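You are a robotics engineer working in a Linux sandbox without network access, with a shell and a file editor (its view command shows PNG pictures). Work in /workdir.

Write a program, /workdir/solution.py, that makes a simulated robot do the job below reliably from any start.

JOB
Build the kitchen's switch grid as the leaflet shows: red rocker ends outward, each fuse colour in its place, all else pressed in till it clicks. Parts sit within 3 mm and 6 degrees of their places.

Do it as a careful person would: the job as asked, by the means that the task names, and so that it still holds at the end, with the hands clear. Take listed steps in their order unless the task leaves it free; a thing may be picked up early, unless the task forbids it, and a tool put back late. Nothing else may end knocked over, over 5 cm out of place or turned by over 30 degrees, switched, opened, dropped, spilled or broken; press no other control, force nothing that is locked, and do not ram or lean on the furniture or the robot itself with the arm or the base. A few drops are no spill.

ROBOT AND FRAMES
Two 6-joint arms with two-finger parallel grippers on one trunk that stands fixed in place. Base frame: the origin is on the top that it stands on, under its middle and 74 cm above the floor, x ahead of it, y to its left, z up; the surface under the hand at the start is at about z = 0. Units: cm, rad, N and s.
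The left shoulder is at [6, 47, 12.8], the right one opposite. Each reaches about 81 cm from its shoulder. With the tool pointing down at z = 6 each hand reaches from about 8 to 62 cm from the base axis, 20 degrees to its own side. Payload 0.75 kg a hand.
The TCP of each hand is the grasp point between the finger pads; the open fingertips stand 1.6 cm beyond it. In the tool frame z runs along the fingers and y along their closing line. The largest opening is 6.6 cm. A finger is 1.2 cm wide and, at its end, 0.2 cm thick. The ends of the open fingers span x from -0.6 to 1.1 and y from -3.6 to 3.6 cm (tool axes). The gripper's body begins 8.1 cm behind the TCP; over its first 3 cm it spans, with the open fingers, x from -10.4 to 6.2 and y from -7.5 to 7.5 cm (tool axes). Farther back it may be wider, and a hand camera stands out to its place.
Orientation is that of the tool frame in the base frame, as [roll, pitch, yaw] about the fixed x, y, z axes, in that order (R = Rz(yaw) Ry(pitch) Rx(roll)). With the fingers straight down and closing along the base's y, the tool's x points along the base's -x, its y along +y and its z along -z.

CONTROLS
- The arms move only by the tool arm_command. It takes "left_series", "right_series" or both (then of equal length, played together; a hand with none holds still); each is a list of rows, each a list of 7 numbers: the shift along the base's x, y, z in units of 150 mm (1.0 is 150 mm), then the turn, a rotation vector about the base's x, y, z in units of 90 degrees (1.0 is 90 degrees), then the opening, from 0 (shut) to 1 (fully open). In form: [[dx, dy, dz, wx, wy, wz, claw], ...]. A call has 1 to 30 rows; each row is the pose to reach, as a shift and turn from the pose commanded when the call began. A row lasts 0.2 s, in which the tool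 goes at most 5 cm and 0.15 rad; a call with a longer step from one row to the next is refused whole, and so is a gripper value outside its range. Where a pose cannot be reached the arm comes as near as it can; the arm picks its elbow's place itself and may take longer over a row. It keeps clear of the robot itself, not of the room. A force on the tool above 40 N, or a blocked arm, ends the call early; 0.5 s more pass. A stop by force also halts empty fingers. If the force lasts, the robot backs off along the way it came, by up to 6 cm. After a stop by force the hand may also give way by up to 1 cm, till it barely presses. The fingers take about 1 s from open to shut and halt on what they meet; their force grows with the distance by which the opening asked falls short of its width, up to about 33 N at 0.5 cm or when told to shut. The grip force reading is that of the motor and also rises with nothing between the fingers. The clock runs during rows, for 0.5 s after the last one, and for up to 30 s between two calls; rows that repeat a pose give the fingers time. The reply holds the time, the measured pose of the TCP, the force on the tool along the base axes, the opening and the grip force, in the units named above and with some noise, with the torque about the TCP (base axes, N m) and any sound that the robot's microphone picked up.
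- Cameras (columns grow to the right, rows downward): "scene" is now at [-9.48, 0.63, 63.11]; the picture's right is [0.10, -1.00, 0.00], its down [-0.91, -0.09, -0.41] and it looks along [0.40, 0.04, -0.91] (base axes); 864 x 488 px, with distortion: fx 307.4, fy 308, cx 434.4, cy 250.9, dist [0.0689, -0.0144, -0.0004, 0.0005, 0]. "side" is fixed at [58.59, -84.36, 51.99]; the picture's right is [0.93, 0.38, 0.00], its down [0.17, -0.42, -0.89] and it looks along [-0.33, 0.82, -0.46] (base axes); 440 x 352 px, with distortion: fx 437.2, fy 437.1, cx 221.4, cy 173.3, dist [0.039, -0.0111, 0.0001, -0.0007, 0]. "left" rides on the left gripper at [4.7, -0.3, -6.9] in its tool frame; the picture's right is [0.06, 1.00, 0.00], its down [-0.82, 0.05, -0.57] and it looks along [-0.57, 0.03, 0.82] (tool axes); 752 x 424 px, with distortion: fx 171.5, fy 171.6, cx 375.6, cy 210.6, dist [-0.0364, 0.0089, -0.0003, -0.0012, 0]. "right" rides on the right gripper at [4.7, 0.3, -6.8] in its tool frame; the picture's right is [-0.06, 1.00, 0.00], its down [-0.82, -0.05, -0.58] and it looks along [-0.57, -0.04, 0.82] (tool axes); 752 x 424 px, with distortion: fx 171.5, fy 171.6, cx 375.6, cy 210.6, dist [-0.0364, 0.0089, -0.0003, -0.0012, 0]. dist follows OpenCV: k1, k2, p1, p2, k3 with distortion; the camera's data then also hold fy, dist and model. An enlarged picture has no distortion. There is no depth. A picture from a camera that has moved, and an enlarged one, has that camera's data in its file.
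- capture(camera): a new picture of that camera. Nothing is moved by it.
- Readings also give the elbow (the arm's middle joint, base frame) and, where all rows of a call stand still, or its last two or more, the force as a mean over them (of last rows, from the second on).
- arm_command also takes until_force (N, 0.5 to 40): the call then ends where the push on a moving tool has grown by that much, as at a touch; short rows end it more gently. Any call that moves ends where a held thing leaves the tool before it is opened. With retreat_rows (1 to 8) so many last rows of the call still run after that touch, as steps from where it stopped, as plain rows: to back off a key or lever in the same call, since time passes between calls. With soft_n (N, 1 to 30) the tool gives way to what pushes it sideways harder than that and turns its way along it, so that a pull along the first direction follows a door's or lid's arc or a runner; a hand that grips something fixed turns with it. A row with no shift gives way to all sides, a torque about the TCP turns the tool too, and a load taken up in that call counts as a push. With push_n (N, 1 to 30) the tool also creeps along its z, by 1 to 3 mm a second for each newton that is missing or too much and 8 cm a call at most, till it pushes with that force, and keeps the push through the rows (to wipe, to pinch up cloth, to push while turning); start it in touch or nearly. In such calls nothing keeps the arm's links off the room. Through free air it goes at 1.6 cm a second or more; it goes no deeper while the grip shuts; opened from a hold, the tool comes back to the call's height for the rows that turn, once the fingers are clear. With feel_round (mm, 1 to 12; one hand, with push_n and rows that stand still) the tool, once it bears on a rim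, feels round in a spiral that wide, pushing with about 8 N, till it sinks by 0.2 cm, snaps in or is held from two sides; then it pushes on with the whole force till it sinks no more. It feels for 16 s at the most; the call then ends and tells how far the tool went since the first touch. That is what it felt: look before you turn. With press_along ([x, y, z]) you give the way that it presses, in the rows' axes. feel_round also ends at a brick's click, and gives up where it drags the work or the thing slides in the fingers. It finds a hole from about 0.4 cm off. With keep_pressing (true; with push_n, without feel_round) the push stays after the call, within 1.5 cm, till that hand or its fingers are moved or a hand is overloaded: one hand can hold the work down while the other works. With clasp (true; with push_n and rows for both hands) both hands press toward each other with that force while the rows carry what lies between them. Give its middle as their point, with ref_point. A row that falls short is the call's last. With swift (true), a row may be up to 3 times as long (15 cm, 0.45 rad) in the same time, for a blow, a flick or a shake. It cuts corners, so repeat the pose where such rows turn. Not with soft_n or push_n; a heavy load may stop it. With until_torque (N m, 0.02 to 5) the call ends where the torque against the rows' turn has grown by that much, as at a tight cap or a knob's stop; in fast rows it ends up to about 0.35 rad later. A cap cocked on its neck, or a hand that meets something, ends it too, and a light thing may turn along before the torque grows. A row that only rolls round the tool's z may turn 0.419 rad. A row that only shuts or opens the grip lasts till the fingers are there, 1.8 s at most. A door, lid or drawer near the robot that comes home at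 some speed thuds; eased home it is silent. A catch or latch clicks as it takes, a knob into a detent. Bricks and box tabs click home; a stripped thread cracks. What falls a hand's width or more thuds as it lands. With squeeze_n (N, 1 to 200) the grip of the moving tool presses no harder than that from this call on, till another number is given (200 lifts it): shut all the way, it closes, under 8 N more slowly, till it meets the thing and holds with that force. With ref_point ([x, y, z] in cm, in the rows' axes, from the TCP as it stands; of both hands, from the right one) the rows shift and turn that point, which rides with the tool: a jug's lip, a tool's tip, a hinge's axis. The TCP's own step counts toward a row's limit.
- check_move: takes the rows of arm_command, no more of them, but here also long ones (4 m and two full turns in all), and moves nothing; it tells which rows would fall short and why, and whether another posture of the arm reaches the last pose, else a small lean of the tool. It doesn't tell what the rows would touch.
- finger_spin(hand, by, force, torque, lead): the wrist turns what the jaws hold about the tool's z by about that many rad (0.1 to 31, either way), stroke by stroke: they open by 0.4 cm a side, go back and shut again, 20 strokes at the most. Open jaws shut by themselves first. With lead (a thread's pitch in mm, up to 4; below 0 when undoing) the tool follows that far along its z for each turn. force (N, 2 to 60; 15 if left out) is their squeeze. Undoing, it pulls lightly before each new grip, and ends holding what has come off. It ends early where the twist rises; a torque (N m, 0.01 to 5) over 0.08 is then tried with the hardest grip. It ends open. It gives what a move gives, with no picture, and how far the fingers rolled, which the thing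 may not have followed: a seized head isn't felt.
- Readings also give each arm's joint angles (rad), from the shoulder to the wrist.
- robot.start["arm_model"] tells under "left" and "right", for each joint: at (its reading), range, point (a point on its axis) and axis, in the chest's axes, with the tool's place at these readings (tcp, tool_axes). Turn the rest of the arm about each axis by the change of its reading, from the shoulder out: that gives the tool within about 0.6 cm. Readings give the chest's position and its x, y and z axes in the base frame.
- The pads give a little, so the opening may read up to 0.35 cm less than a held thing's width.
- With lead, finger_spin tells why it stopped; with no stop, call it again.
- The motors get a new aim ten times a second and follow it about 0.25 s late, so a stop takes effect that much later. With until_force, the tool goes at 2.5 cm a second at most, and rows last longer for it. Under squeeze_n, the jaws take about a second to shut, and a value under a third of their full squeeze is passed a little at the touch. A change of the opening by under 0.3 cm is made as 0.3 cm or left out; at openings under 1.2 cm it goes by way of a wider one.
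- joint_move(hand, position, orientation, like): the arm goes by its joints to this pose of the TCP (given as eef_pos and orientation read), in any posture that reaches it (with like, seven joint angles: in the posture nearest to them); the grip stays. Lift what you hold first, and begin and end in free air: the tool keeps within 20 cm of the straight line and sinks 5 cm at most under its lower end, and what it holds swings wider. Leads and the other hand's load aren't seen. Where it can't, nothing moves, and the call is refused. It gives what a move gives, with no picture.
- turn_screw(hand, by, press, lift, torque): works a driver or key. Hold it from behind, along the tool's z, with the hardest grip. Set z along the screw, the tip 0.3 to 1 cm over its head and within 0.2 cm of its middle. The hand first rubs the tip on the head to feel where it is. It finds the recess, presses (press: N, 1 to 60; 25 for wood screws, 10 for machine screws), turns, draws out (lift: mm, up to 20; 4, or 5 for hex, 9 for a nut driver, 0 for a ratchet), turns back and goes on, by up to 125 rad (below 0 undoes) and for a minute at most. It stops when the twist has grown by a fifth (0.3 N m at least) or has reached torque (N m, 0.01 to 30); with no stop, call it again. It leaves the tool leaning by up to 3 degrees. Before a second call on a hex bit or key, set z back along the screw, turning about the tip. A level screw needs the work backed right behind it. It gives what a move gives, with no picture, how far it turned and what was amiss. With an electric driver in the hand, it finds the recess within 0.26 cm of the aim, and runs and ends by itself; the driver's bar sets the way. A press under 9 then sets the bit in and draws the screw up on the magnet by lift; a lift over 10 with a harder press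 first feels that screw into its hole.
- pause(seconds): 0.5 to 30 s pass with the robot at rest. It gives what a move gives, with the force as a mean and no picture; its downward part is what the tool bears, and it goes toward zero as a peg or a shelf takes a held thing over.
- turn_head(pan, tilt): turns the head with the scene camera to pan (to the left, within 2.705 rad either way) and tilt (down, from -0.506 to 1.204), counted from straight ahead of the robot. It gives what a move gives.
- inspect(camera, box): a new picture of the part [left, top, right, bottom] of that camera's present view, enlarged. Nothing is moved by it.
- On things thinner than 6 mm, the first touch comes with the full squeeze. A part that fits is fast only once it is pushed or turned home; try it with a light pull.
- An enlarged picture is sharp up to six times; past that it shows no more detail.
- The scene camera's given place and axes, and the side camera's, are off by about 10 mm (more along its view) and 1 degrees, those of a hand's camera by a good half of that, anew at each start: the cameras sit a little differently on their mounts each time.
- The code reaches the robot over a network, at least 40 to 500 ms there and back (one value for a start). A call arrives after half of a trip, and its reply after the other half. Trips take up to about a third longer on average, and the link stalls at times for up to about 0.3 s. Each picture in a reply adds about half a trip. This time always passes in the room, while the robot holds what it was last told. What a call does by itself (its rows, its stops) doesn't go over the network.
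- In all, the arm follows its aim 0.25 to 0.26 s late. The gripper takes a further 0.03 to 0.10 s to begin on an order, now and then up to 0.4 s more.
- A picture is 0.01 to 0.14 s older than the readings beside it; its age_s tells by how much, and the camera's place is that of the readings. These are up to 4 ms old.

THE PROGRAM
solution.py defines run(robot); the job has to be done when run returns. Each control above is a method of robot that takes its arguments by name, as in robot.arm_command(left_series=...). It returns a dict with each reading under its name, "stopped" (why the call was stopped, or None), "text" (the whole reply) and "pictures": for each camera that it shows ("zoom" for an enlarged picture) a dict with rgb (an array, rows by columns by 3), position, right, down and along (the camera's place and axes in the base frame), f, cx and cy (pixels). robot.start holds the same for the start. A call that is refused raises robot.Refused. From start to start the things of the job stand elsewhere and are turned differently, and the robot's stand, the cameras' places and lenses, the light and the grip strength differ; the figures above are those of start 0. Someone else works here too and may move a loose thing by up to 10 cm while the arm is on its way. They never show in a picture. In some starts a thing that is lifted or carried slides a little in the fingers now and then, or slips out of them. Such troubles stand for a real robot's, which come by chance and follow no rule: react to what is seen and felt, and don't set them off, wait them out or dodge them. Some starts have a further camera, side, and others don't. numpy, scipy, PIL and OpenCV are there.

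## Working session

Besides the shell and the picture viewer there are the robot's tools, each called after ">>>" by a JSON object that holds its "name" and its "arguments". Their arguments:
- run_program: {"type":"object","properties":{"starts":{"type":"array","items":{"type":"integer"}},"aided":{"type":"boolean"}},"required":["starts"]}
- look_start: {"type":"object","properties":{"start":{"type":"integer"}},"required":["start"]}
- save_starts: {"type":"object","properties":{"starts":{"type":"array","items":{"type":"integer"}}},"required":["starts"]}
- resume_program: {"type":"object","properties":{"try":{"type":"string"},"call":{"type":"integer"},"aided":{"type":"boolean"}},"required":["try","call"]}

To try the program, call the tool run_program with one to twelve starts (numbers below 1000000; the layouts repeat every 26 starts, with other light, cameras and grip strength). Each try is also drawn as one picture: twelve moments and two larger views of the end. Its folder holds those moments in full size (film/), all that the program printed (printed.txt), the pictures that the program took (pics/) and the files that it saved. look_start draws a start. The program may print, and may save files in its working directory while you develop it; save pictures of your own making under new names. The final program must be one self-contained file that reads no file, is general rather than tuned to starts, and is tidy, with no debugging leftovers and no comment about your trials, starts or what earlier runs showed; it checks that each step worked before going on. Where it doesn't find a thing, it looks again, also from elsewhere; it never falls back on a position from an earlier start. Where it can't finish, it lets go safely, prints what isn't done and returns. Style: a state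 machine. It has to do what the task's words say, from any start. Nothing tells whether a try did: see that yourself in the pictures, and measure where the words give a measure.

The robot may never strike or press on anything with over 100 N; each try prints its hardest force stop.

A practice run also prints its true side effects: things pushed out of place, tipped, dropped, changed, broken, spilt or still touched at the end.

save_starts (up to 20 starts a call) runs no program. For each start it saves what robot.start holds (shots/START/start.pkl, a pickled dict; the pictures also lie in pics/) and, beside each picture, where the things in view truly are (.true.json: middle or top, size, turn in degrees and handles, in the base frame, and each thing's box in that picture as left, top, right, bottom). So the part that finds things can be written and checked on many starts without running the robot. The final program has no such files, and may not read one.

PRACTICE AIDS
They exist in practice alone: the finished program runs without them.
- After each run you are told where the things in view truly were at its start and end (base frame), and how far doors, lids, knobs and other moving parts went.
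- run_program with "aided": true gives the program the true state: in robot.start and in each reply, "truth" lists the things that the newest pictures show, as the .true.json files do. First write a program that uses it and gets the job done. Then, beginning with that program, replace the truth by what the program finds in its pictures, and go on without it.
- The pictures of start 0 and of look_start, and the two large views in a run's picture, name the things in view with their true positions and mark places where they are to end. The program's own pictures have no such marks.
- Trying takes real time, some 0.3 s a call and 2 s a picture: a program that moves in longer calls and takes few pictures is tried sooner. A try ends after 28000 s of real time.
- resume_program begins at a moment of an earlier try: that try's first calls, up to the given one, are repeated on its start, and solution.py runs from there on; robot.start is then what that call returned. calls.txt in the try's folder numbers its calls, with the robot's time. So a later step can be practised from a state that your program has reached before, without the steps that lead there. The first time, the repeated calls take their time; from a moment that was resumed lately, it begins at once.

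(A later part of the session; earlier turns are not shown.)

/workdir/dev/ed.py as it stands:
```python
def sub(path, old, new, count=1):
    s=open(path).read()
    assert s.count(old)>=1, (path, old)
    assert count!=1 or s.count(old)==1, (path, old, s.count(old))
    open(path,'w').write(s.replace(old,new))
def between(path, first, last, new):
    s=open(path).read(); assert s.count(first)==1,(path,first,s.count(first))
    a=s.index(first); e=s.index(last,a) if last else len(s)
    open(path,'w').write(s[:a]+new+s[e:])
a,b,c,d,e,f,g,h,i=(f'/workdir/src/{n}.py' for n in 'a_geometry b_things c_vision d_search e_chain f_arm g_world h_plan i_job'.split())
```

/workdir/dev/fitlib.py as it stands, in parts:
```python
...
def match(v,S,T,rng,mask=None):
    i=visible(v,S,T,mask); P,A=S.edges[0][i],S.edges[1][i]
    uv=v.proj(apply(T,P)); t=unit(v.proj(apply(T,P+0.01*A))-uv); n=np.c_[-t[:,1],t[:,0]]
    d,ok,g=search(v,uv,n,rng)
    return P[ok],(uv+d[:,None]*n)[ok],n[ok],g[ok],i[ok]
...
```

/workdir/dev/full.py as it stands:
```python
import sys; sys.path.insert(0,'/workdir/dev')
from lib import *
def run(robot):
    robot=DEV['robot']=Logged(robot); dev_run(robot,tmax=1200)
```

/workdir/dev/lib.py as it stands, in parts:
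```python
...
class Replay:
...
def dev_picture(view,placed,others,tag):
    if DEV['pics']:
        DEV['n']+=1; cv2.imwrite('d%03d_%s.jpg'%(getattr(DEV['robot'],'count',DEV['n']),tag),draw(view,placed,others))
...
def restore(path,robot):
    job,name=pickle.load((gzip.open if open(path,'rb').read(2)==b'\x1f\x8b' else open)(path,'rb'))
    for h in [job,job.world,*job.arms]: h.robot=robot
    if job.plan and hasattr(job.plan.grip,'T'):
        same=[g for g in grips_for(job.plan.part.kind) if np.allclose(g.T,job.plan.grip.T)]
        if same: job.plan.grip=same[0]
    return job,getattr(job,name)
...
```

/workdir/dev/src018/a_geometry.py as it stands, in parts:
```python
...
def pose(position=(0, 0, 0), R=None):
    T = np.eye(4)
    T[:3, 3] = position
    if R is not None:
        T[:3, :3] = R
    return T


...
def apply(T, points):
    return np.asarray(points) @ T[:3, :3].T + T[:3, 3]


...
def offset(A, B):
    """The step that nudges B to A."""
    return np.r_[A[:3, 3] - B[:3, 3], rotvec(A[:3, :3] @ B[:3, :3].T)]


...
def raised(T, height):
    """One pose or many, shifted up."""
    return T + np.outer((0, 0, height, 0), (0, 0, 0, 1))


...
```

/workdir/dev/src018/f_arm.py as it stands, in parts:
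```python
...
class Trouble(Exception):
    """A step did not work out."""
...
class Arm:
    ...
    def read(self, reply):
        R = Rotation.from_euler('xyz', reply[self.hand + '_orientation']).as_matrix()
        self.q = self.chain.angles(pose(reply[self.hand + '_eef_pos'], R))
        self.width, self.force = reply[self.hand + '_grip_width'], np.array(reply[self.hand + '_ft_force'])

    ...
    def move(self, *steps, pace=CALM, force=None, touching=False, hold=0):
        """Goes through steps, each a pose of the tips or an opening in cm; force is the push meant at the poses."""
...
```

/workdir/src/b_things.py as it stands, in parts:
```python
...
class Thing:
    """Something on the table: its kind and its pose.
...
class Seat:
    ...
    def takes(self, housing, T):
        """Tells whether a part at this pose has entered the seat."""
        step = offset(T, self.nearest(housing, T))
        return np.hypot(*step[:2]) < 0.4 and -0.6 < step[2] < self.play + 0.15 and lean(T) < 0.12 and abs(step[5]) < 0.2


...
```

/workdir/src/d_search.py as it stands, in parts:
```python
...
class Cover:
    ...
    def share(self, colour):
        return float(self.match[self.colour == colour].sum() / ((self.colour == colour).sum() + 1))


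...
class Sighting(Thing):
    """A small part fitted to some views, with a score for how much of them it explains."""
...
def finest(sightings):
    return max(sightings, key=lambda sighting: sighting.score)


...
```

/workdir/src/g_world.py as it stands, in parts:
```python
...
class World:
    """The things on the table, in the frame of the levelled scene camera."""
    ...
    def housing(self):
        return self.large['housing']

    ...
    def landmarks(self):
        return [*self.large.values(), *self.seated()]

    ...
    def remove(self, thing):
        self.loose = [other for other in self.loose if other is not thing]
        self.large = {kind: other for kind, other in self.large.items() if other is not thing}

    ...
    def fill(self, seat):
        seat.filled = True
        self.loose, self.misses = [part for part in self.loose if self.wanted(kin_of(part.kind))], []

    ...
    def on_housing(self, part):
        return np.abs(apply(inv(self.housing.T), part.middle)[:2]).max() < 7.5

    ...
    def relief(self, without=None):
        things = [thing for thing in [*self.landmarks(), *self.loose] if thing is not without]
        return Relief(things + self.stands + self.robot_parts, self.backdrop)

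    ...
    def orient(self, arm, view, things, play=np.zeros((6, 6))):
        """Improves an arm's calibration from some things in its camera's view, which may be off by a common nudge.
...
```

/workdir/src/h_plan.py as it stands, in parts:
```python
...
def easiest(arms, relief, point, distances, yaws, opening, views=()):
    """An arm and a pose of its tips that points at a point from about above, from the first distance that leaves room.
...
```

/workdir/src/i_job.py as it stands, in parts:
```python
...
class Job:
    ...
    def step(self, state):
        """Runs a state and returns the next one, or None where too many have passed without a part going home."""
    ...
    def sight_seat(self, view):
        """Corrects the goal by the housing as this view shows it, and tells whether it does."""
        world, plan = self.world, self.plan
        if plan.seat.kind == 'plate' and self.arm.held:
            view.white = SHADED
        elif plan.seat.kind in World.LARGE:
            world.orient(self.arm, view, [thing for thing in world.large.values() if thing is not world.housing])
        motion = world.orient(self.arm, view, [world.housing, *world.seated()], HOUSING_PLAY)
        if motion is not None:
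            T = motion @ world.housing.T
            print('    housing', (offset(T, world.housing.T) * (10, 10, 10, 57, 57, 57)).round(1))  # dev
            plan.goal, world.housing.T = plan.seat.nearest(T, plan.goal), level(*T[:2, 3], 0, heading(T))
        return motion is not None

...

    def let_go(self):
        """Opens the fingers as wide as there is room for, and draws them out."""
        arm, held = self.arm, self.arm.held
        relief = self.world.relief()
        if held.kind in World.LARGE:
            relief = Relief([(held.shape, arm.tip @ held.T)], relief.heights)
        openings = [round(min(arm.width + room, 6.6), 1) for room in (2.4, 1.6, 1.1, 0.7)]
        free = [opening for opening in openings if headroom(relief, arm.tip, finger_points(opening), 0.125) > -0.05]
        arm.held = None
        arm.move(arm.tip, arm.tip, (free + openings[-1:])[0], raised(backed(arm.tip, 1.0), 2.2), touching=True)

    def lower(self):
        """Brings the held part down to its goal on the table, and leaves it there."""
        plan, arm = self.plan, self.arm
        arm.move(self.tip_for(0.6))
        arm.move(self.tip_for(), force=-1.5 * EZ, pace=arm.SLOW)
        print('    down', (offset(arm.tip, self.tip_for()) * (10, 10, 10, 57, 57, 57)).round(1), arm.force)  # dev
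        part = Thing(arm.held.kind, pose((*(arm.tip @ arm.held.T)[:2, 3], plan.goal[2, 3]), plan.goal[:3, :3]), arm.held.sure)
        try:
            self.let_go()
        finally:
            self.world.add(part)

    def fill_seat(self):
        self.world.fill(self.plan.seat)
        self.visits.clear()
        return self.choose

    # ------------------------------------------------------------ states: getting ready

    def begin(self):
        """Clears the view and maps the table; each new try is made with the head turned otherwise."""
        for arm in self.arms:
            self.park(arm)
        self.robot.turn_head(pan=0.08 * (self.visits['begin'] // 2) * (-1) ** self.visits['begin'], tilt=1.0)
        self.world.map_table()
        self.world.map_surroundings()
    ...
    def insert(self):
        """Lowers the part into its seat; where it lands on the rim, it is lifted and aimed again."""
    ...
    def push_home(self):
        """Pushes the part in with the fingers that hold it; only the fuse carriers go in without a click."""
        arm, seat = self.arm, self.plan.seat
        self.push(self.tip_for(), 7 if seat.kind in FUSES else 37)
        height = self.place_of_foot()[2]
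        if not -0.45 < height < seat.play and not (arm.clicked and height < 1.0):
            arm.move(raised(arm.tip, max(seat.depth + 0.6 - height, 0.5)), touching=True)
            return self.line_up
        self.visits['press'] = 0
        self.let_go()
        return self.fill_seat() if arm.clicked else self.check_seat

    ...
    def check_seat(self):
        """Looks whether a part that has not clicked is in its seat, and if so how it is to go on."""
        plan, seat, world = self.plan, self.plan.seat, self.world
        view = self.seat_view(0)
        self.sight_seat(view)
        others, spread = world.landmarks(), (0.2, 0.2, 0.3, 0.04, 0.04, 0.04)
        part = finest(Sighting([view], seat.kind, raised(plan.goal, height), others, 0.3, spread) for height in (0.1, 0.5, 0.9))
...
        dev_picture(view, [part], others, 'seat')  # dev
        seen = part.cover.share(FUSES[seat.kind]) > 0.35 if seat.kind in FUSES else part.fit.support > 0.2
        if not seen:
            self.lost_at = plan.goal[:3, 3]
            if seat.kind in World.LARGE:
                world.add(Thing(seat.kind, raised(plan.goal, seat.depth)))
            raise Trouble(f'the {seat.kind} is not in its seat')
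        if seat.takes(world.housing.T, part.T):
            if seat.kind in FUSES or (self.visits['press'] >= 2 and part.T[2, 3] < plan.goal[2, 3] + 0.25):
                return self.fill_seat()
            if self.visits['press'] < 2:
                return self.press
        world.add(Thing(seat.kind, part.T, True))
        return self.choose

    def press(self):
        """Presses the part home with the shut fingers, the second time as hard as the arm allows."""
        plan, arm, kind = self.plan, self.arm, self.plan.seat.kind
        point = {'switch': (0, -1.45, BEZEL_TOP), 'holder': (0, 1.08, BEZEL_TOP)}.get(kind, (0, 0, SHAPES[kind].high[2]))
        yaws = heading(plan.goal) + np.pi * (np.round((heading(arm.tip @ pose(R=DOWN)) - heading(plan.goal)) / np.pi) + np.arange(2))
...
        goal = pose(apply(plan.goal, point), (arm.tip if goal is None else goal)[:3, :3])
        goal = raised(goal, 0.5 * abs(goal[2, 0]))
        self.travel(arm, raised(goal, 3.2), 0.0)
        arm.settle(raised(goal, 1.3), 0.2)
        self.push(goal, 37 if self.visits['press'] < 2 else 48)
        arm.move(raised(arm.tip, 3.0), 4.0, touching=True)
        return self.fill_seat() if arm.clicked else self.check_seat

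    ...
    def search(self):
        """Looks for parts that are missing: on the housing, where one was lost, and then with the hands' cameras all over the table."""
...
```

```bash
cd /workdir; cat > dev/w2.py <<'EOF'
# replays from the checkpoint before a printed pattern until the log departs; prints matching lines
from bl import *
import io,contextlib,re
pat,show,steps=sys.argv[1],sys.argv[2],int(sys.argv[3])
for run in sys.argv[4:]:
    L=open(f'/workdir/runs/{run}/printed.txt').read().split('\n'); ck=None; cks=[]
    for l in L:
        m=re.match(r'\[(\d+) \d+s cpu\d+\] (choose|line_up|lay_plate|recover)',l)
        if m: ck=int(m[1])
        if re.search(pat,l) and ck not in cks: cks.append(ck)
    for ck in cks:
        rp=Replay(run); rp.i=ck; job,state=restore(f'/workdir/runs/{run}/ck{ck:03d}.pkl',rp); o=io.StringIO()
        for t in [*job.world.large.values(),*job.world.loose]: t.__dict__.setdefault('looks',0); t.__dict__.setdefault('failures',0)
        try:
            with contextlib.redirect_stdout(o):
                for _ in range(steps): print('>',state.__name__); state=job.step(state)
        except End as e: print('>',e,file=o)
        print(run,ck,' | '.join(l.strip()[:110] for l in o.getvalue().split('\n') if re.search(show,l)))
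EOF
python dev/w2.py 'PLAN.*plate' 'examine|turned|Error' 2 018_start66 018_start69 018_start70 018_start71 2>&1 | cut -c1-330 | head -24
```

```text
018_start66 836 turned 0.49 | examine 1 plate sup [0.6  0.27 0.33] [ 0.1 -0.   0.  -0.1  0.   0.1]
018_start66 858 turned 0.39 | examine 2 plate sup [0.49 0.32 0.32] [ 0.1  0.  -0.1 -0.1 -0.1  0. ]
018_start69 726 turned 0.42 | examine 1 plate sup [0.51 0.38 0.35] [-1.2  0.9  2.2 -0.1  0.5  0.2]
018_start70 632 turned 0.41 | examine 1 plate sup [0.6  0.37 0.41] [-0.3  0.1  0.8 -0.6  0.4 -0.1]
018_start70 656 turned 0.47 | examine 2 plate sup [0.64 0.42 0.44] [-1.7  1.8  3.3  0.2  0.2 -0.2]
018_start71 557 turned 0.45 | examine 1 plate sup [0.52 0.33 0.35] [-0.  -0.   0.1 -0.1 -0.  -0. ]
018_start71 585 turned 0.42 | examine 2 plate sup [0.65 0.43 0.39] [ 0.2 -0.4 -0.4  0.1 -0.1  0.1]
```

```bash
cd /workdir; cat dev/s8.sh dev/mock.sh; time bash dev/s8.sh 2>&1 | tail -12
```

```text
export OMP_NUM_THREADS=1; cd /workdir/dev
python s8.py $(seq 0 12) > /tmp/a.log 2>&1 & python s8.py $(seq 13 25) > /tmp/b.log 2>&1; wait; cat /tmp/a.log /tmp/b.log
export OMP_NUM_THREADS=1; cd /workdir/dev
python mock.py $1 $(seq 0 12) > /tmp/a.log 2>&1 & python mock.py $1 $(seq 13 25) > /tmp/b.log 2>&1; wait; cat /tmp/a.log /tmp/b.log
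red fuse [[1.22, 1.34, 1.42, 1.6], [0.36, 0.46, 0.52, 0.65], [0.04, 0.05, 0.07, 0.1]]
switch [[1.01, 1.27, 1.41, 1.6], [0.37, 0.46, 0.59, 0.79], [0.01, 0.02, 0.03, 0.05]]
20 off   grommet    q1.10 sup0.40 spill0.12 tilt 124 [17.8 16.9  1.4] | grommet 90 [-0.1  0.   0.1]
25 off   grommet    q1.09 sup0.45 spill0.07 tilt 101 [45.1  8.2  1.4] | grommet 62 [-0.2  0.   0.2]
25 off   brown fuse q0.94 sup0.40 spill0.09 tilt   0 [ 22.3 -43.9   1.8] | brown fuse 0 [ 0.6 -0.8 -1.2]
{'ok': 179, 'off': 3, 'missed': 0, 'false': 0} 16.2s
black fuse [[0.82, 0.96, 1.13, 1.35], [0.35, 0.39, 0.46, 0.58], [0.04, 0.04, 0.07, 0.13]]
brown fuse [[0.91, 0.93, 1.27, 1.42], [0.3, 0.37, 0.53, 0.72], [0.0, 0.0, 0.06, 0.17]]
grommet [[0.9, 1.09, 1.35, 1.44], [0.29, 0.42, 0.67, 0.76], [0.06, 0.07, 0.1, 0.17]]
holder [[1.18, 1.27, 1.41, 1.59], [0.46, 0.49, 0.63, 0.83], [0.01, 0.02, 0.03, 0.16]]
red fuse [[1.26, 1.29, 1.37, 1.57], [0.33, 0.46, 0.49, 0.68], [0.04, 0.04, 0.05, 0.08]]
switch [[1.15, 1.25, 1.39, 1.55], [0.4, 0.45, 0.6, 0.77], [0.02, 0.02, 0.03, 0.04]]
real	4m3.765s
user	7m54.838s
sys	0m0.908s
```

```bash
cd /workdir; grep "'ok'" /tmp/a.log; bash dev/mock.sh -c 2>&1 | cut -c1-150 | tail -30
```

```text
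{'ok': 181, 'off': 1, 'missed': 0, 'false': 0} 16.6s
0 t 1182 calls 631 cpu 21 picks 24 looks 2 not in place: holder, brown fuse, red fuse, brown fuse, black fuse, plate
1 t 1177 calls 633 cpu 22 picks 22 looks 6 not in place: holder, brown fuse, red fuse, brown fuse, black fuse, plate
2 t 699 calls 451 cpu 13 picks 29 looks 7 the switch grid is built
3 t 1265 calls 666 cpu 18 picks 16 looks 8 not in place: holder, brown fuse, red fuse, brown fuse, black fuse, plate
4 t 1383 calls 744 cpu 29 picks 28 looks 16 not in place: holder, brown fuse, red fuse, brown fuse, black fuse, plate
5 t 756 calls 361 cpu 14 picks 4 looks 2 not in place: grommet, frame, switch, switch, switch, switch, holder, holder, holder, holder, brown fuse, red
6 t 709 calls 423 cpu 17 picks 28 looks 12 the switch grid is built
7 t 1092 calls 600 cpu 31 picks 25 looks 8 not in place: holder, brown fuse, red fuse, brown fuse, black fuse, plate
8 t 642 calls 413 cpu 12 picks 26 looks 6 the switch grid is built
9 t 492 calls 238 cpu 7 picks 4 looks 2 not in place: grommet, frame, switch, switch, switch, switch, holder, holder, holder, holder, brown fuse, red 
10 t 744 calls 455 cpu 15 picks 28 looks 15 the switch grid is built
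11 t 1137 calls 619 cpu 25 picks 23 looks 12 not in place: holder, brown fuse, red fuse, brown fuse, black fuse, plate
12 t 1229 calls 652 cpu 18 picks 19 looks 4 not in place: holder, brown fuse, red fuse, brown fuse, black fuse, plate
13 t 845 calls 531 cpu 20 picks 33 looks 11 the switch grid is built
14 t 1057 calls 581 cpu 23 picks 20 looks 8 not in place: holder, holder, brown fuse, red fuse, brown fuse, black fuse, plate
15 t 748 calls 464 cpu 13 picks 27 looks 10 the switch grid is built
   193 approach HIT 0.2 at [18.3 43.6  3.9][31. 13. 11.][18. 44.  4.]
16 t 962 calls 576 cpu 29 picks 36 looks 16 the switch grid is built
17 t 688 calls 423 cpu 14 picks 25 looks 6 the switch grid is built
18 t 1476 calls 768 cpu 34 picks 30 looks 17 not in place: holder, holder, brown fuse, red fuse, brown fuse, black fuse, plate
19 t 1311 calls 688 cpu 20 picks 17 looks 7 not in place: holder, brown fuse, red fuse, brown fuse, black fuse, plate
20 t 914 calls 560 cpu 25 picks 36 looks 15 the switch grid is built
21 t 1506 calls 784 cpu 50 picks 32 looks 15 not in place: holder, brown fuse, red fuse, brown fuse, black fuse, plate
22 t 786 calls 485 cpu 15 picks 30 looks 13 the switch grid is built
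23 t 748 calls 461 cpu 19 picks 29 looks 8 the switch grid is built
24 t 1050 calls 573 cpu 19 picks 20 looks 6 not in place: holder, brown fuse, red fuse, brown fuse, black fuse, plate
25 t 1499 calls 822 cpu 47 picks 44 looks 20 not in place: plate
```

```bash
cd /workdir; cat dev/mock.py
```

```text
# logic test of the state machine: ideal arms, no vision
from lib import *
import lib,random,io,contextlib
DEV['pics']=False; cv2.setNumThreads(1); V='-v' in sys.argv; CHAOS=0.12*('-c' in sys.argv)
class Fake:
    class Refused(Exception): pass
    def __init__(s,job): s.job=job; s.t=0; s.count=0; s.cmd={a.hand:a.chain.tool(a.aim) for a in job.arms}; s.w={a.hand:6.6 for a in job.arms}; s.notes=[]
    def save(s): pass
    def arm_command(s,swift=False,**k):
        hand='left' if 'left_series' in k else 'right'; rows=np.array(k[hand+'_series']); job=s.job; arm=[a for a in job.arms if a.hand==hand][0]
        assert 1<=len(rows)<=30 and np.isfinite(rows).all() and 0<=rows[:,6].min() and rows[:,6].max()<=1
        Ts=[s.cmd[hand]]+[nudged(s.cmd[hand],np.r_[r[:3]*15,r[3:6]*np.pi/2]) for r in rows]
        for a,b in zip(Ts,Ts[1:]): d,an=gap(a,b); assert d<=5*(1+2*swift) and an<=0.15*(1+2*swift),(d,an)
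        s.cmd[hand]=Ts[-1]; s.t+=0.2*len(rows)+0.9; s.count+=1
        Q=arm.chain.angles(np.array(Ts)); over=np.maximum(arm.chain.limits[:,0]-Q,Q-arm.chain.limits[:,1]).max(0); q=Q[-1]
        short=max(gap(arm.chain.tool(a),T)[0] for a,T in zip(Q,Ts)); jump=np.abs(np.diff(Q,axis=0)).max()
        if over.max()>0.0 or short>0.3 or jump>0.75 or Q[:,4].min()<0.15: s.notes.append(f'{s.count} {s.state} over {over.max():.2f} j{over.argmax()+1} short {short:.1f} jump {jump:.2f} q5 {Q[:,4].min():.2f} '+str(Ts[0][:3,3].round(0))+str(Ts[-1][:3,3].round(0)))
        if swift:
            rel=job.world.relief(); tips=np.array([arm.calibration.tip(a-arm.sag(a)) for a in arm.chain.angles(np.array([nudged(a,offset(b,a)*f) for a,b in zip(Ts,Ts[1:]) for f in (0.33,0.67,1)]))])
            pts=np.vstack([BODY,finger_points(round(rows[-1,6]*6.68 or s.w[hand],1))]+([apply(arm.held.T,arm.held.shape.corners)] if arm.held else [])); h=headroom(rel,tips,pts,0)
            far=np.linalg.norm(tips[:,:2,3]-tips[0,:2,3],axis=1)>0.6
            if h[far].min(initial=9)<0.3: s.notes.append(f'{s.count} {s.state} HIT {h[far].min():.1f} at '+str(tips[far][h[far].argmin(),:3,3].round(1))+str(tips[0,:3,3].round(0))+str(tips[-1,:3,3].round(0)))
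        q=q-arm.sag(q); q-=np.clip(q-arm.q,-arm.FRICTION,arm.FRICTION); T=arm.chain.tool(q); heard=None; F=np.zeros(3); stopped=None
        st=s.state
        if st in('insert','push_home','press','lay_plate'):
            tip=arm.calibration.tip(q); floor=job.tip_for(0.7*(st=='lay_plate'))[2,3] if arm.held else job.plan.goal[2,3]+(BEZEL_TOP if job.plan.seat.kind in('switch','holder') else SHAPES[job.plan.seat.kind].high[2])
            if st=='insert' and random.random()<4*CHAOS: floor+=job.plan.seat.depth
            if tip[2,3]<floor: F[2]=8*(floor-tip[2,3]); T=raised(T,floor-tip[2,3]); heard='snap' if F[2]>18 and random.random()>4*CHAOS else None
        if rows[-1,6]>0: s.w[hand]=rows[-1,6]*6.68
        elif st=='grasp': s.w[hand]=job.plan.grip.width-0.1 if random.random()>CHAOS else 0.0
        elif not arm.held: s.w[hand]=0.0
        if swift and random.random()<CHAOS/4: stopped='force'
        return {hand+'_eef_pos':T[:3,3],hand+'_orientation':Rotation.from_matrix(T[:3,:3]).as_euler('xyz'),hand+'_grip_width':s.w[hand],hand+'_ft_force':F,'stopped':stopped,'text':'','heard':heard}
Arm.look=lambda s,*a,**k:type('V',(),dict(T=s.tip@s.mount))(); World.orient=lambda *a:np.eye(4); World.follow=lambda *a:True; World.parts_in=lambda *a:[]; World.adopt=lambda *a:None; World.scene_view=lambda *a:None
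def survey(w):
    w.loose+=[p for p in w.gone if not any(p is q for q in w.loose)]; w.gone=[]
    for p in w.loose: p.failures=0
World.survey=survey
def examine(w,views,part):
    if random.random()<2*CHAOS: part.T=shifted(part.T,(0.4,0,0))
    ok=random.random()>2*CHAOS
    if ok: part.looks=max(part.looks,len(views))
    return ok
lc=Job.look_closer
def look_closer(j):
    try: return lc(j)
    except Trouble:
        if j.plan.part.kind not in World.LARGE: j.world.gone.append(j.plan.part)
        raise
Job.look_closer=look_closer
World.examine=examine; Job.sight_seat=lambda *a:random.random()>CHAOS/2
def hold(j,view):
    if random.random()<CHAOS/2: g=j.plan.grip; j.plan.grip=Grip(g.T,g.width,g.opening-g.width,0,g.seats and random.random()<.5); return False
    return True
Job.check_hold=hold
def check_seat(j): return j.press if j.visits['press']<2 and j.plan.seat.kind not in FUSES else j.fill_seat()
Job.check_seat=check_seat
for n in [int(a) for a in sys.argv[1:] if a[0]!='-']:
    random.seed(n); old,vs,tr=cached(n); w=old.world; w.loose,_=pickle.load(open(f'cache/loose{n:02d}.pkl','rb')); w.steps=leaflet(); w.robot_parts=[(ARM_BASE,T) for _,T in w.robot_parts[:2]]+w.robot_parts[2:]
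    for t in [*w.loose,*w.large.values()]: t.looks=t.failures=0; w.gone=[]
    job=Job.__new__(Job); job.arms,job.world,job.plan,job.lost_at,job.visits=old.arms,w,None,None,collections.Counter(); job.after_trouble=job.recover
    r=job.robot=Fake(job); t0=time.process_time(); C=collections.Counter(); out=io.StringIO()
    for a in job.arms: a.robot=r; a.clicked=False
    state=job.search if CHAOS else job.choose
    with contextlib.redirect_stdout(sys.stdout if V else out):
        while state:
            r.state=state.__name__; C[r.state]+=1; print(f'[{r.count} {r.t:.0f}]',r.state); state=job.step(state)
        job.finish()
    t=out.getvalue(); open(f'/tmp/mock{n}.txt','w').write(t)
    print('%d t %.0f calls %d cpu %.0f picks %d looks %d %s'%(n,r.t,r.count,time.process_time()-t0,C['grasp'],C['look_closer'],t.strip().split('\n')[-1]),*r.notes,sep='\n   ' if r.notes else ' ')
    if 'Traceback' in t: i=t.index('Traceback'); print(t[i-300:i+1500])
```

```bash
cd /workdir; diff -r dev/src018 src | grep -v "^diff" | head -150 | cut -c1-190
```

```text
138a139,143
>     def takes(self, housing, T):
>         """Tells whether a part at this pose has entered the seat."""
>         step = offset(T, self.nearest(housing, T))
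>         return np.hypot(*step[:2]) < 0.4 and -0.6 < step[2] < self.play + 0.15 and lean(T) < 0.12 and abs(step[5]) < 0.2
> 
172,177c172,176
<     """The thing's pose, slid along the line of sight till it touches what is under it."""
<     sight = unit(thing.middle - eye)
<     shifts = np.arange(-5, 5, 0.025)[:, None] * sight
<     points = apply(thing.T, thing.shape.corners) + shifts[:, None]
<     free = np.flatnonzero((points[..., 2] >= relief.at(points, -0.4)).all(1))
<     return shifted(thing.T, shifts[free[-1] if len(free) else 0])
---
>     """The thing's pose, slid along the line of sight to the nearest place where it touches what is under it."""
>     depths, sight = np.arange(-5, 5, 0.025), unit(thing.middle - eye)
>     points = apply(thing.T, thing.shape.corners) + depths[:, None, None] * sight
>     free = (points[..., 2] >= relief.at(points, -0.4)).all(1)
>     return shifted(thing.T, sight * min(depths[free & ~np.r_[free[1:], False]], key=abs, default=depths[0]))
130a131,134
>     def seat_of(self, part):
>         """The empty seat in which a part sits the right way, home or not, if there is one."""
>         return next((seat for seat in self.open_seats() if seat.kind == part.kind and seat.takes(self.housing.T, part.T)), None)
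> 
217,220c221,224
<         standing_level = thing is self.housing
<         own = [(part.shape, inv(thing.T) @ part.T) for part in [thing, *(self.seated() if standing_level else [])]]
<         others = [other for other in (self.large.values() if standing_level else self.landmarks()) if other is not thing]
<         spread = (2, 2, 0.002, 1e-4, 1e-4, 0.1) if standing_level else (2, 2, 2, 0.15, 0.15, 0.1)
---
>         is_housing = thing is self.housing
>         own = [(part.shape, inv(thing.T) @ part.T) for part in [thing, *(self.seated() if is_housing else [])]]
>         others = [other for other in (self.large.values() if is_housing else self.landmarks()) if other is not thing]
>         spread = (2, 2, 0.002, 1e-4, 1e-4, 0.1) if is_housing else (2, 2, 1, 0.15, 0.15, 0.1)
225a230,233
>         def worth(fit):
>             seat = self.seat_of(Thing(thing.kind, fit.T))
>             return fit.support * min(fit.count / (80 if is_housing else 380), 1) + 0.05 * (seat is not None)
> 
228c236
<             return fit.support + 0.2 * (cover.share(GOLD) + cover.share(HOLE))
---
>             return worth(fit) + 0.2 * (cover.share(GOLD) + cover.share(HOLE))
231c239
<         if fit.support < 0.38:
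---
>         if worth(fit) < 0.38:
233c241
<             guesses = [T for height in ((0,) if standing_level else (2.0, 6.0))
---
>             guesses = [T for height in ((0,) if is_housing else (2.0, 6.0))
235,236c243,245
<             fit = max([fit, *map(fitted, guesses)], key=lambda f: f.support)
<             if fit.support < 0.38 and not standing_level:
---
>             in_seat = [raised(self.housing.T @ seat.poses[0], 0.2) for seat in self.open_seats() if seat.kind == thing.kind]
>             fit = max([fit, *map(fitted, guesses + in_seat)], key=worth)
>             if worth(fit) < 0.38 and not is_housing:
238c247
<                 fit = max([fit, *(fitted(nudged(T, step)) for T in guesses[::3] for step in leans)], key=lambda f: f.support)
---
>                 fit = max([fit, *(fitted(nudged(T, step)) for T in guesses[::3] for step in leans)], key=worth)
240c249
<         print('  follow', thing.kind, offset(fit.T, thing.T).round(2), round(fit.support, 2))  # dev
---
>         print('  follow', thing.kind, offset(fit.T, thing.T).round(2), round(fit.support, 2), fit.count)  # dev
243c252
<         if fit.support > 0.25 and (standing_level or distance + 7 * angle > 0.4):
---
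>         if worth(fit) > 0.25 and (is_housing or distance + 7 * angle > 0.4):
245c254
<         return fit.support > 0.25
---
>         return worth(fit) > 0.25
370c379
<     """Fits the frame or the plate, also one window further to each side, where it would look much the same."""
---
>     """Fits the frame or the plate, also one window further to each side or turned round, where it would look much the same."""
376a386,388
>     if part.kind == 'plate' and (turned := fitted(fit.T @ HALF_TURN)).support > fit.support + 0.05:
>         fit = turned
>     print('    turned', part.kind == 'plate' and round(turned.support, 2))  # dev
268,269c268,269
< def easiest(arms, relief, point, distance, yaws, opening, views=()):
<     """An arm and a pose of its tips that points at a point from this distance and from about above.
---
> def easiest(arms, relief, point, distances, yaws, opening, views=()):
>     """An arm and a pose of its tips that points at a point from about above, from the first distance that leaves room.
273,283c273,285
<     tips = backed(poses(point, turns), distance)
<     lines = sights(tips, distance)
<     along = point + lines[:, None] * np.arange(3.5, 10, 0.25)[:, None]
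<     liking = 2 * np.abs(tips[:, 2, 0]) + 8 * np.maximum(STEEP + 0.15 - lines[:, 2], 0) + 0.02 * np.arange(len(tips))
<     liking += 3 * (along[..., 2] < relief.at(along, 0.5)).any(1)
<     liking += sum(15 * np.maximum(lines @ unit(view.T[:3, 3] - point) - 0.8, 0) for view in views)
<     costs = np.array([awkwardness(arm, relief, raised(tips, 0.9), opening, 2.0, 0.5) + liking for arm in arms])
<     if costs.min() == np.inf:
<         return None, None
<     row, column = np.unravel_index(costs.argmin(), costs.shape)
<     return arms[row], tips[column]
---
>     for distance in distances:
>         tips = backed(poses(point, turns), distance)
>         lines = sights(tips, distance)
>         along = point + lines[:, None] * np.arange(3.5, 10, 0.25)[:, None]
>         liking = 2 * np.abs(tips[:, 2, 0]) + 8 * np.maximum(STEEP + 0.15 - lines[:, 2], 0) + 0.02 * np.arange(len(tips))
>         liking += 3 * (along[..., 2] < relief.at(along, 0.5)).any(1)
>         liking += sum(15 * np.maximum(lines @ unit(view.T[:3, 3] - point) - 0.8, 0) for view in views)
>         liking[headroom(relief, tips, finger_points(opening), 1.0) < 1.2] = np.inf
>         costs = np.array([awkwardness(arm, relief, tips, opening, 2.0, 0.5) + liking for arm in arms])
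>         if costs.min() < np.inf:
>             row, column = np.unravel_index(costs.argmin(), costs.shape)
>             return arms[row], tips[column]
>     return None, None
25c25
<         if self.visits[state.__name__] > 30 or self.visits[self.after_trouble.__name__] > 12:
---
>         if self.visits[state.__name__] > 30 or self.visits[self.after_trouble.__name__] > 16:
260c260
<             arm, tip = easiest([arm] if arm else self.arms, world.relief(), part.middle, 5, yaw + AROUND, 6.6, views)
---
>             arm, tip = easiest([arm] if arm else self.arms, world.relief(), part.middle, (5, 7.5, 10), yaw + AROUND, 6.6, views)
266c266,271
<         return self.rethink(part, None)
---
>         seat = world.seat_of(part)
>         if not (seat and arm and self.visits['press'] < 2):
>             return self.rethink(part, None)
>         world.remove(part)
>         self.plan, arm.clicked = Plan(0, arm, part, None, seat.nearest(world.housing.T, part.T), seat), False
>         return self.fill_seat() if seat.kind in FUSES else self.press
431,432c436
<         step = offset(part.T, plan.goal)
<         print('    seat sup %.2f q%.2f' % (part.fit.support, part.quality), (step * (10, 10, 10, 57, 57, 57)).round(1))  # dev
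---
>         print('    seat sup %.2f q%.2f' % (part.fit.support, part.quality), (offset(part.T, plan.goal) * (10, 10, 10, 57, 57, 57)).round(1))  # dev
440,441c444,445
<         if np.hypot(*step[:2]) < 0.4 and step[2] < seat.play + 0.15 and lean(part.T) < 0.12:
<             if seat.kind in FUSES or (self.visits['press'] >= 2 and self.visits['check_seat'] > 8):
---
>         if seat.takes(world.housing.T, part.T):
>             if seat.kind in FUSES or (self.visits['press'] >= 2 and part.T[2, 3] < plan.goal[2, 3] + 0.25):
453c457
<         _, goal = easiest([arm], self.world.relief(), apply(plan.goal, point), 0, yaws, 0.0)
---
>         _, goal = easiest([arm], self.world.relief(), apply(plan.goal, point) + 2.6 * EZ, (0,), yaws, 0.0)
456c460
<         arm.move(raised(arm.tip, 0.5), 0.0, raised(goal, 3.2))
---
>         self.travel(arm, raised(goal, 3.2), 0.0)
```

```bash
cd /workdir; for n in 5 0; do grep -v "TEXT\|push \|peck\|landed\|width\|over \|again" /tmp/mock$n.txt | tail -32 | cut -c1-150; echo ======; done
```

```text
search: the left arm was hindered: force
TROUBLE Trouble
[242 492] recover
[242 492] search
search: no grommet is to be found
TROUBLE Trouble
[260 536] recover
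[261 539] search
search: the right arm was hindered: force
TROUBLE Trouble
[273 563] recover
[274 566] search
search: no grommet is to be found
TROUBLE Trouble
[290 596] recover
[291 598] search
search: the right arm was hindered: force
TROUBLE Trouble
[305 624] recover
[307 628] search
search: no grommet is to be found
TROUBLE Trouble
[324 667] recover
[325 669] search
search: the left arm was hindered: force
TROUBLE Trouble
[340 704] recover
[341 707] search
search: no grommet is to be found
TROUBLE Trouble
[360 754] recover
not in place: grommet, frame, switch, switch, switch, switch, holder, holder, holder, holder, brown fuse, red fuse, brown fuse, black fuse, plate
======
search: no holder is to be found
TROUBLE Trouble
[550 989] recover
[551 992] search
search: no holder is to be found
TROUBLE Trouble
[572 1043] recover
[573 1046] search
search: the right arm was hindered: force
TROUBLE Trouble
[587 1077] recover
[588 1078] search
search: the right arm was hindered: force
TROUBLE Trouble
[589 1081] recover
[590 1083] search
search: the right arm was hindered: force
TROUBLE Trouble
[599 1103] recover
[599 1103] search
search: the right arm was hindered: force
TROUBLE Trouble
[601 1107] recover
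[602 1109] search
search: no holder is to be found
TROUBLE Trouble
[623 1161] recover
[624 1164] search
search: the left arm was hindered: force
TROUBLE Trouble
[631 1182] recover
not in place: holder, brown fuse, red fuse, brown fuse, black fuse, plate
======
```

```bash
cd /workdir; for n in 5 0 9; do k=$(grep -n "is to be found" /tmp/mock$n.txt | head -1 | cut -d: -f1); head -$k /tmp/mock$n.txt | grep -v "TEXT\|push \|peck\|landed\|width\|over \|again" | tail -22 | cut -c1-130; echo ======; done
```

```text
  PLAN left grommet [11.4 22.1  0.8] tilt 0 w2.6 slant 0 -> 0 seat [26.9  6.9  2. ] cost 0.0
[67 131] grasp
[70 135] line_up
[72 139] replan
  PLAN left grommet [11.4 22.1  0.8] tilt 0 w2.6 slant 0 -> 0 spot [11.  22.   0.6] cost 2.5
[72 139] set_down
    down [-0.2  0.9 -0.9  0.2  0.   0. ] [0. 0. 0.]
[76 145] choose
[76 145] approach
  PLAN left grommet [11.  22.1  0.8] tilt 0 w2.6 slant 0 -> 0 seat [26.9  6.9  2. ] cost 0.0
[77 146] grasp
[80 150] line_up
[82 153] insert
[85 157] push_home
[88 161] check_seat
[88 161] press
[92 167] check_seat
[92 167] press
[96 172] check_seat
[96 172] choose
[96 172] search
search: no grommet is to be found
======
[367 591] choose
[367 591] approach
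  PLAN right holder [ 15.  -20.1   1.8] tilt 0 w2.5 slant 0 -> 0 seat [28.4 -2.6  6.4] cost 0.2
[370 598] look_closer
[373 604] approach
  PLAN right holder [ 15.  -20.1   1.8] tilt 0 w2.5 slant 0 -> 0 seat [28.4 -2.6  6.4] cost 0.2
[375 609] grasp
[378 612] line_up
[380 616] insert
[381 618] push_home
[384 622] check_seat
[384 622] press
[389 629] check_seat
[389 629] press
[394 635] check_seat
[394 635] choose
[394 635] search
search: the right arm was hindered: force
TROUBLE Trouble
[397 643] recover
[397 643] search
search: no holder is to be found
======
[39 62] line_up
line_up: the housing is not where it was
TROUBLE Trouble
[40 63] recover
[43 68] replan
  PLAN left grommet [29.  26.6  2. ] tilt 0 w2.6 slant 0 -> 0 seat [30.8  6.8  2. ] cost 0.0
[43 68] line_up
[45 72] insert
[46 73] push_home
[49 77] check_seat
[49 77] press
[53 83] check_seat
[53 83] press
press: the left arm was hindered: force
TROUBLE Trouble
[54 85] recover
[56 88] search
search: the left arm was hindered: force
TROUBLE Trouble
[58 93] recover
[60 97] search
search: no grommet is to be found
======
```

```bash
cd /workdir; cat > /tmp/e1.py <<'EOF'
import sys; sys.path.insert(0,'/workdir/dev')
from ed import *
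sub(i,'''    def let_go(self):
        """Opens the fingers as wide as there is room for, and draws them out."""''','''    def let_go(self, T, sure=True):
        """Leaves the part at this pose: opens the fingers as wide as there is room for, and draws them out."""''')
sub(i,'''        arm.held = None
        arm.move(arm.tip, arm.tip,''','''        arm.held, self.plan.part, self.visits['press'] = None, Thing(held.kind, T, sure), 0
        self.world.add(self.plan.part)
        arm.move(arm.tip, arm.tip,''')
between(i,"        part = Thing(arm.held.kind, pose((*(arm.tip @ arm.held.T)[:2, 3]","    # ------------------------------------------------------------ states: getting ready",
'''        self.let_go(pose((*(arm.tip @ arm.held.T)[:2, 3], plan.goal[2, 3]), plan.goal[:3, :3]), arm.held.sure)

    def fill_seat(self):
        self.world.remove(self.plan.part)
        self.world.fill(self.plan.seat)
        self.visits.clear()
        return self.choose

''')
sub(i,'''        world.remove(part)
        self.plan, arm.clicked =''','''        self.plan, arm.clicked =''')
sub(i,'''        self.visits['press'] = 0
        self.let_go()
        return self.fill_seat()''','''        self.let_go(self.plan.goal)
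        return self.fill_seat()''')
sub(i,'''        self.visits['press'] = 0
        self.let_go()
        return self.check_seat''','''        self.let_go(raised(self.plan.goal, 0.2))
        return self.check_seat''')
sub(i,'''        if plan.seat.kind == 'plate' and self.arm.held:
            view.white = SHADED
        elif plan.seat.kind in World.LARGE:
            world.orient(self.arm, view, [thing for thing in world.large.values() if thing is not world.housing])
''','''        if plan.seat.kind == 'plate' and self.arm.held:
            view.white = SHADED
        elif plan.seat.kind in World.LARGE:
            world.orient(self.arm, view, [thing for thing in world.large.values() if not world.on_housing(thing)])
''')
between(i,"        others, spread = world.landmarks(), (0.2","    def press(self):",'''        others, spread = [thing for thing in world.landmarks() if thing is not plan.part], (0.2, 0.2, 0.3, 0.04, 0.04, 0.04)
        part = finest(Sighting([view], seat.kind, raised(plan.goal, height), others, 0.3, spread) for height in (0.1, 0.5, 0.9))
        print('    seat sup %.2f q%.2f' % (part.fit.support, part.quality), (offset(part.T, plan.goal) * (10, 10, 10, 57, 57, 57)).round(1))  # dev
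        dev_picture(view, [part], others, 'seat')  # dev
        seen = part.cover.share(FUSES[seat.kind]) > 0.35 if seat.kind in FUSES else part.fit.support > 0.2
        if not seen:
            self.lost_at = plan.goal[:3, 3]
            raise Trouble(f'the {seat.kind} is not to be seen in its seat')
        plan.part.T = part.T
        if not seat.takes(world.housing.T, part.T):
            return self.choose
        if seat.kind in FUSES or (self.visits['press'] >= 2 and part.T[2, 3] < plan.goal[2, 3] + 0.25):
            return self.fill_seat()
        return self.press if self.visits['press'] < 2 else self.choose

''')
sub(i,"easiest([arm], self.world.relief(), apply(plan.goal, point) + 2.6 * EZ","easiest([arm], self.world.relief(plan.part), apply(plan.goal, point) + 2.6 * EZ")
EOF
python /tmp/e1.py; grep -n "let_go" src/*.py; bash dev/mock.sh -c 2>&1 | cut -c1-130 | tail -32
```

```text
src/i_job.py:167:    def let_go(self, T, sure=True):
src/i_job.py:185:        self.let_go(pose((*(arm.tip @ arm.held.T)[:2, 3], plan.goal[2, 3]), plan.goal[:3, :3]), arm.held.sure)
src/i_job.py:403:        self.let_go(self.plan.goal)
src/i_job.py:421:        self.let_go(raised(self.plan.goal, 0.2))
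0 t 818 calls 504 cpu 20 picks 34 looks 10 the switch grid is built
1 t 899 calls 556 cpu 22 picks 35 looks 11 the switch grid is built
2 t 699 calls 451 cpu 16 picks 29 looks 7 the switch grid is built
3 t 734 calls 443 cpu 16 picks 23 looks 9 the switch grid is built
4 t 923 calls 556 cpu 24 picks 37 looks 17 the switch grid is built
5 t 815 calls 492 cpu 18 picks 32 looks 17 the switch grid is built
6 t 709 calls 423 cpu 15 picks 28 looks 12 the switch grid is built
7 t 834 calls 517 cpu 33 picks 32 looks 12 the switch grid is built
8 t 642 calls 413 cpu 13 picks 26 looks 6 the switch grid is built
9 t 1121 calls 672 cpu 33 picks 42 looks 22 the switch grid is built
   463 approach HIT 0.0 at [29.1 -9.9  3.7][ 24. -45.  24.][ 29. -10.   4.]
10 t 744 calls 455 cpu 18 picks 28 looks 15 the switch grid is built
11 t 862 calls 537 cpu 23 picks 34 looks 17 the switch grid is built
12 t 733 calls 450 cpu 10 picks 26 looks 10 the switch grid is built
13 t 845 calls 531 cpu 21 picks 33 looks 11 the switch grid is built
14 t 726 calls 453 cpu 20 picks 27 looks 10 the switch grid is built
15 t 748 calls 464 cpu 16 picks 27 looks 10 the switch grid is built
   193 approach HIT 0.2 at [18.3 43.6  3.9][31. 13. 11.][18. 44.  4.]
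16 t 962 calls 576 cpu 35 picks 36 looks 16 the switch grid is built
17 t 688 calls 423 cpu 13 picks 25 looks 6 the switch grid is built
18 t 864 calls 531 cpu 23 picks 35 looks 13 the switch grid is built
19 t 686 calls 439 cpu 15 picks 26 looks 5 the switch grid is built
20 t 914 calls 560 cpu 26 picks 36 looks 15 the switch grid is built
21 t 1050 calls 628 cpu 50 picks 45 looks 19 the switch grid is built
22 t 786 calls 485 cpu 20 picks 30 looks 13 the switch grid is built
23 t 748 calls 461 cpu 19 picks 29 looks 8 the switch grid is built
24 t 853 calls 529 cpu 18 picks 35 looks 11 the switch grid is built
25 t 1160 calls 674 cpu 42 picks 45 looks 33 the switch grid is built
```

```bash
cd /workdir; cp -r src dev/src019; cp dev/full.py solution.py; df -h /workdir | tail -1; du -sh runs
```

```text
/dev/vda        252G   13G   69G  16% /
9.5G	runs
```

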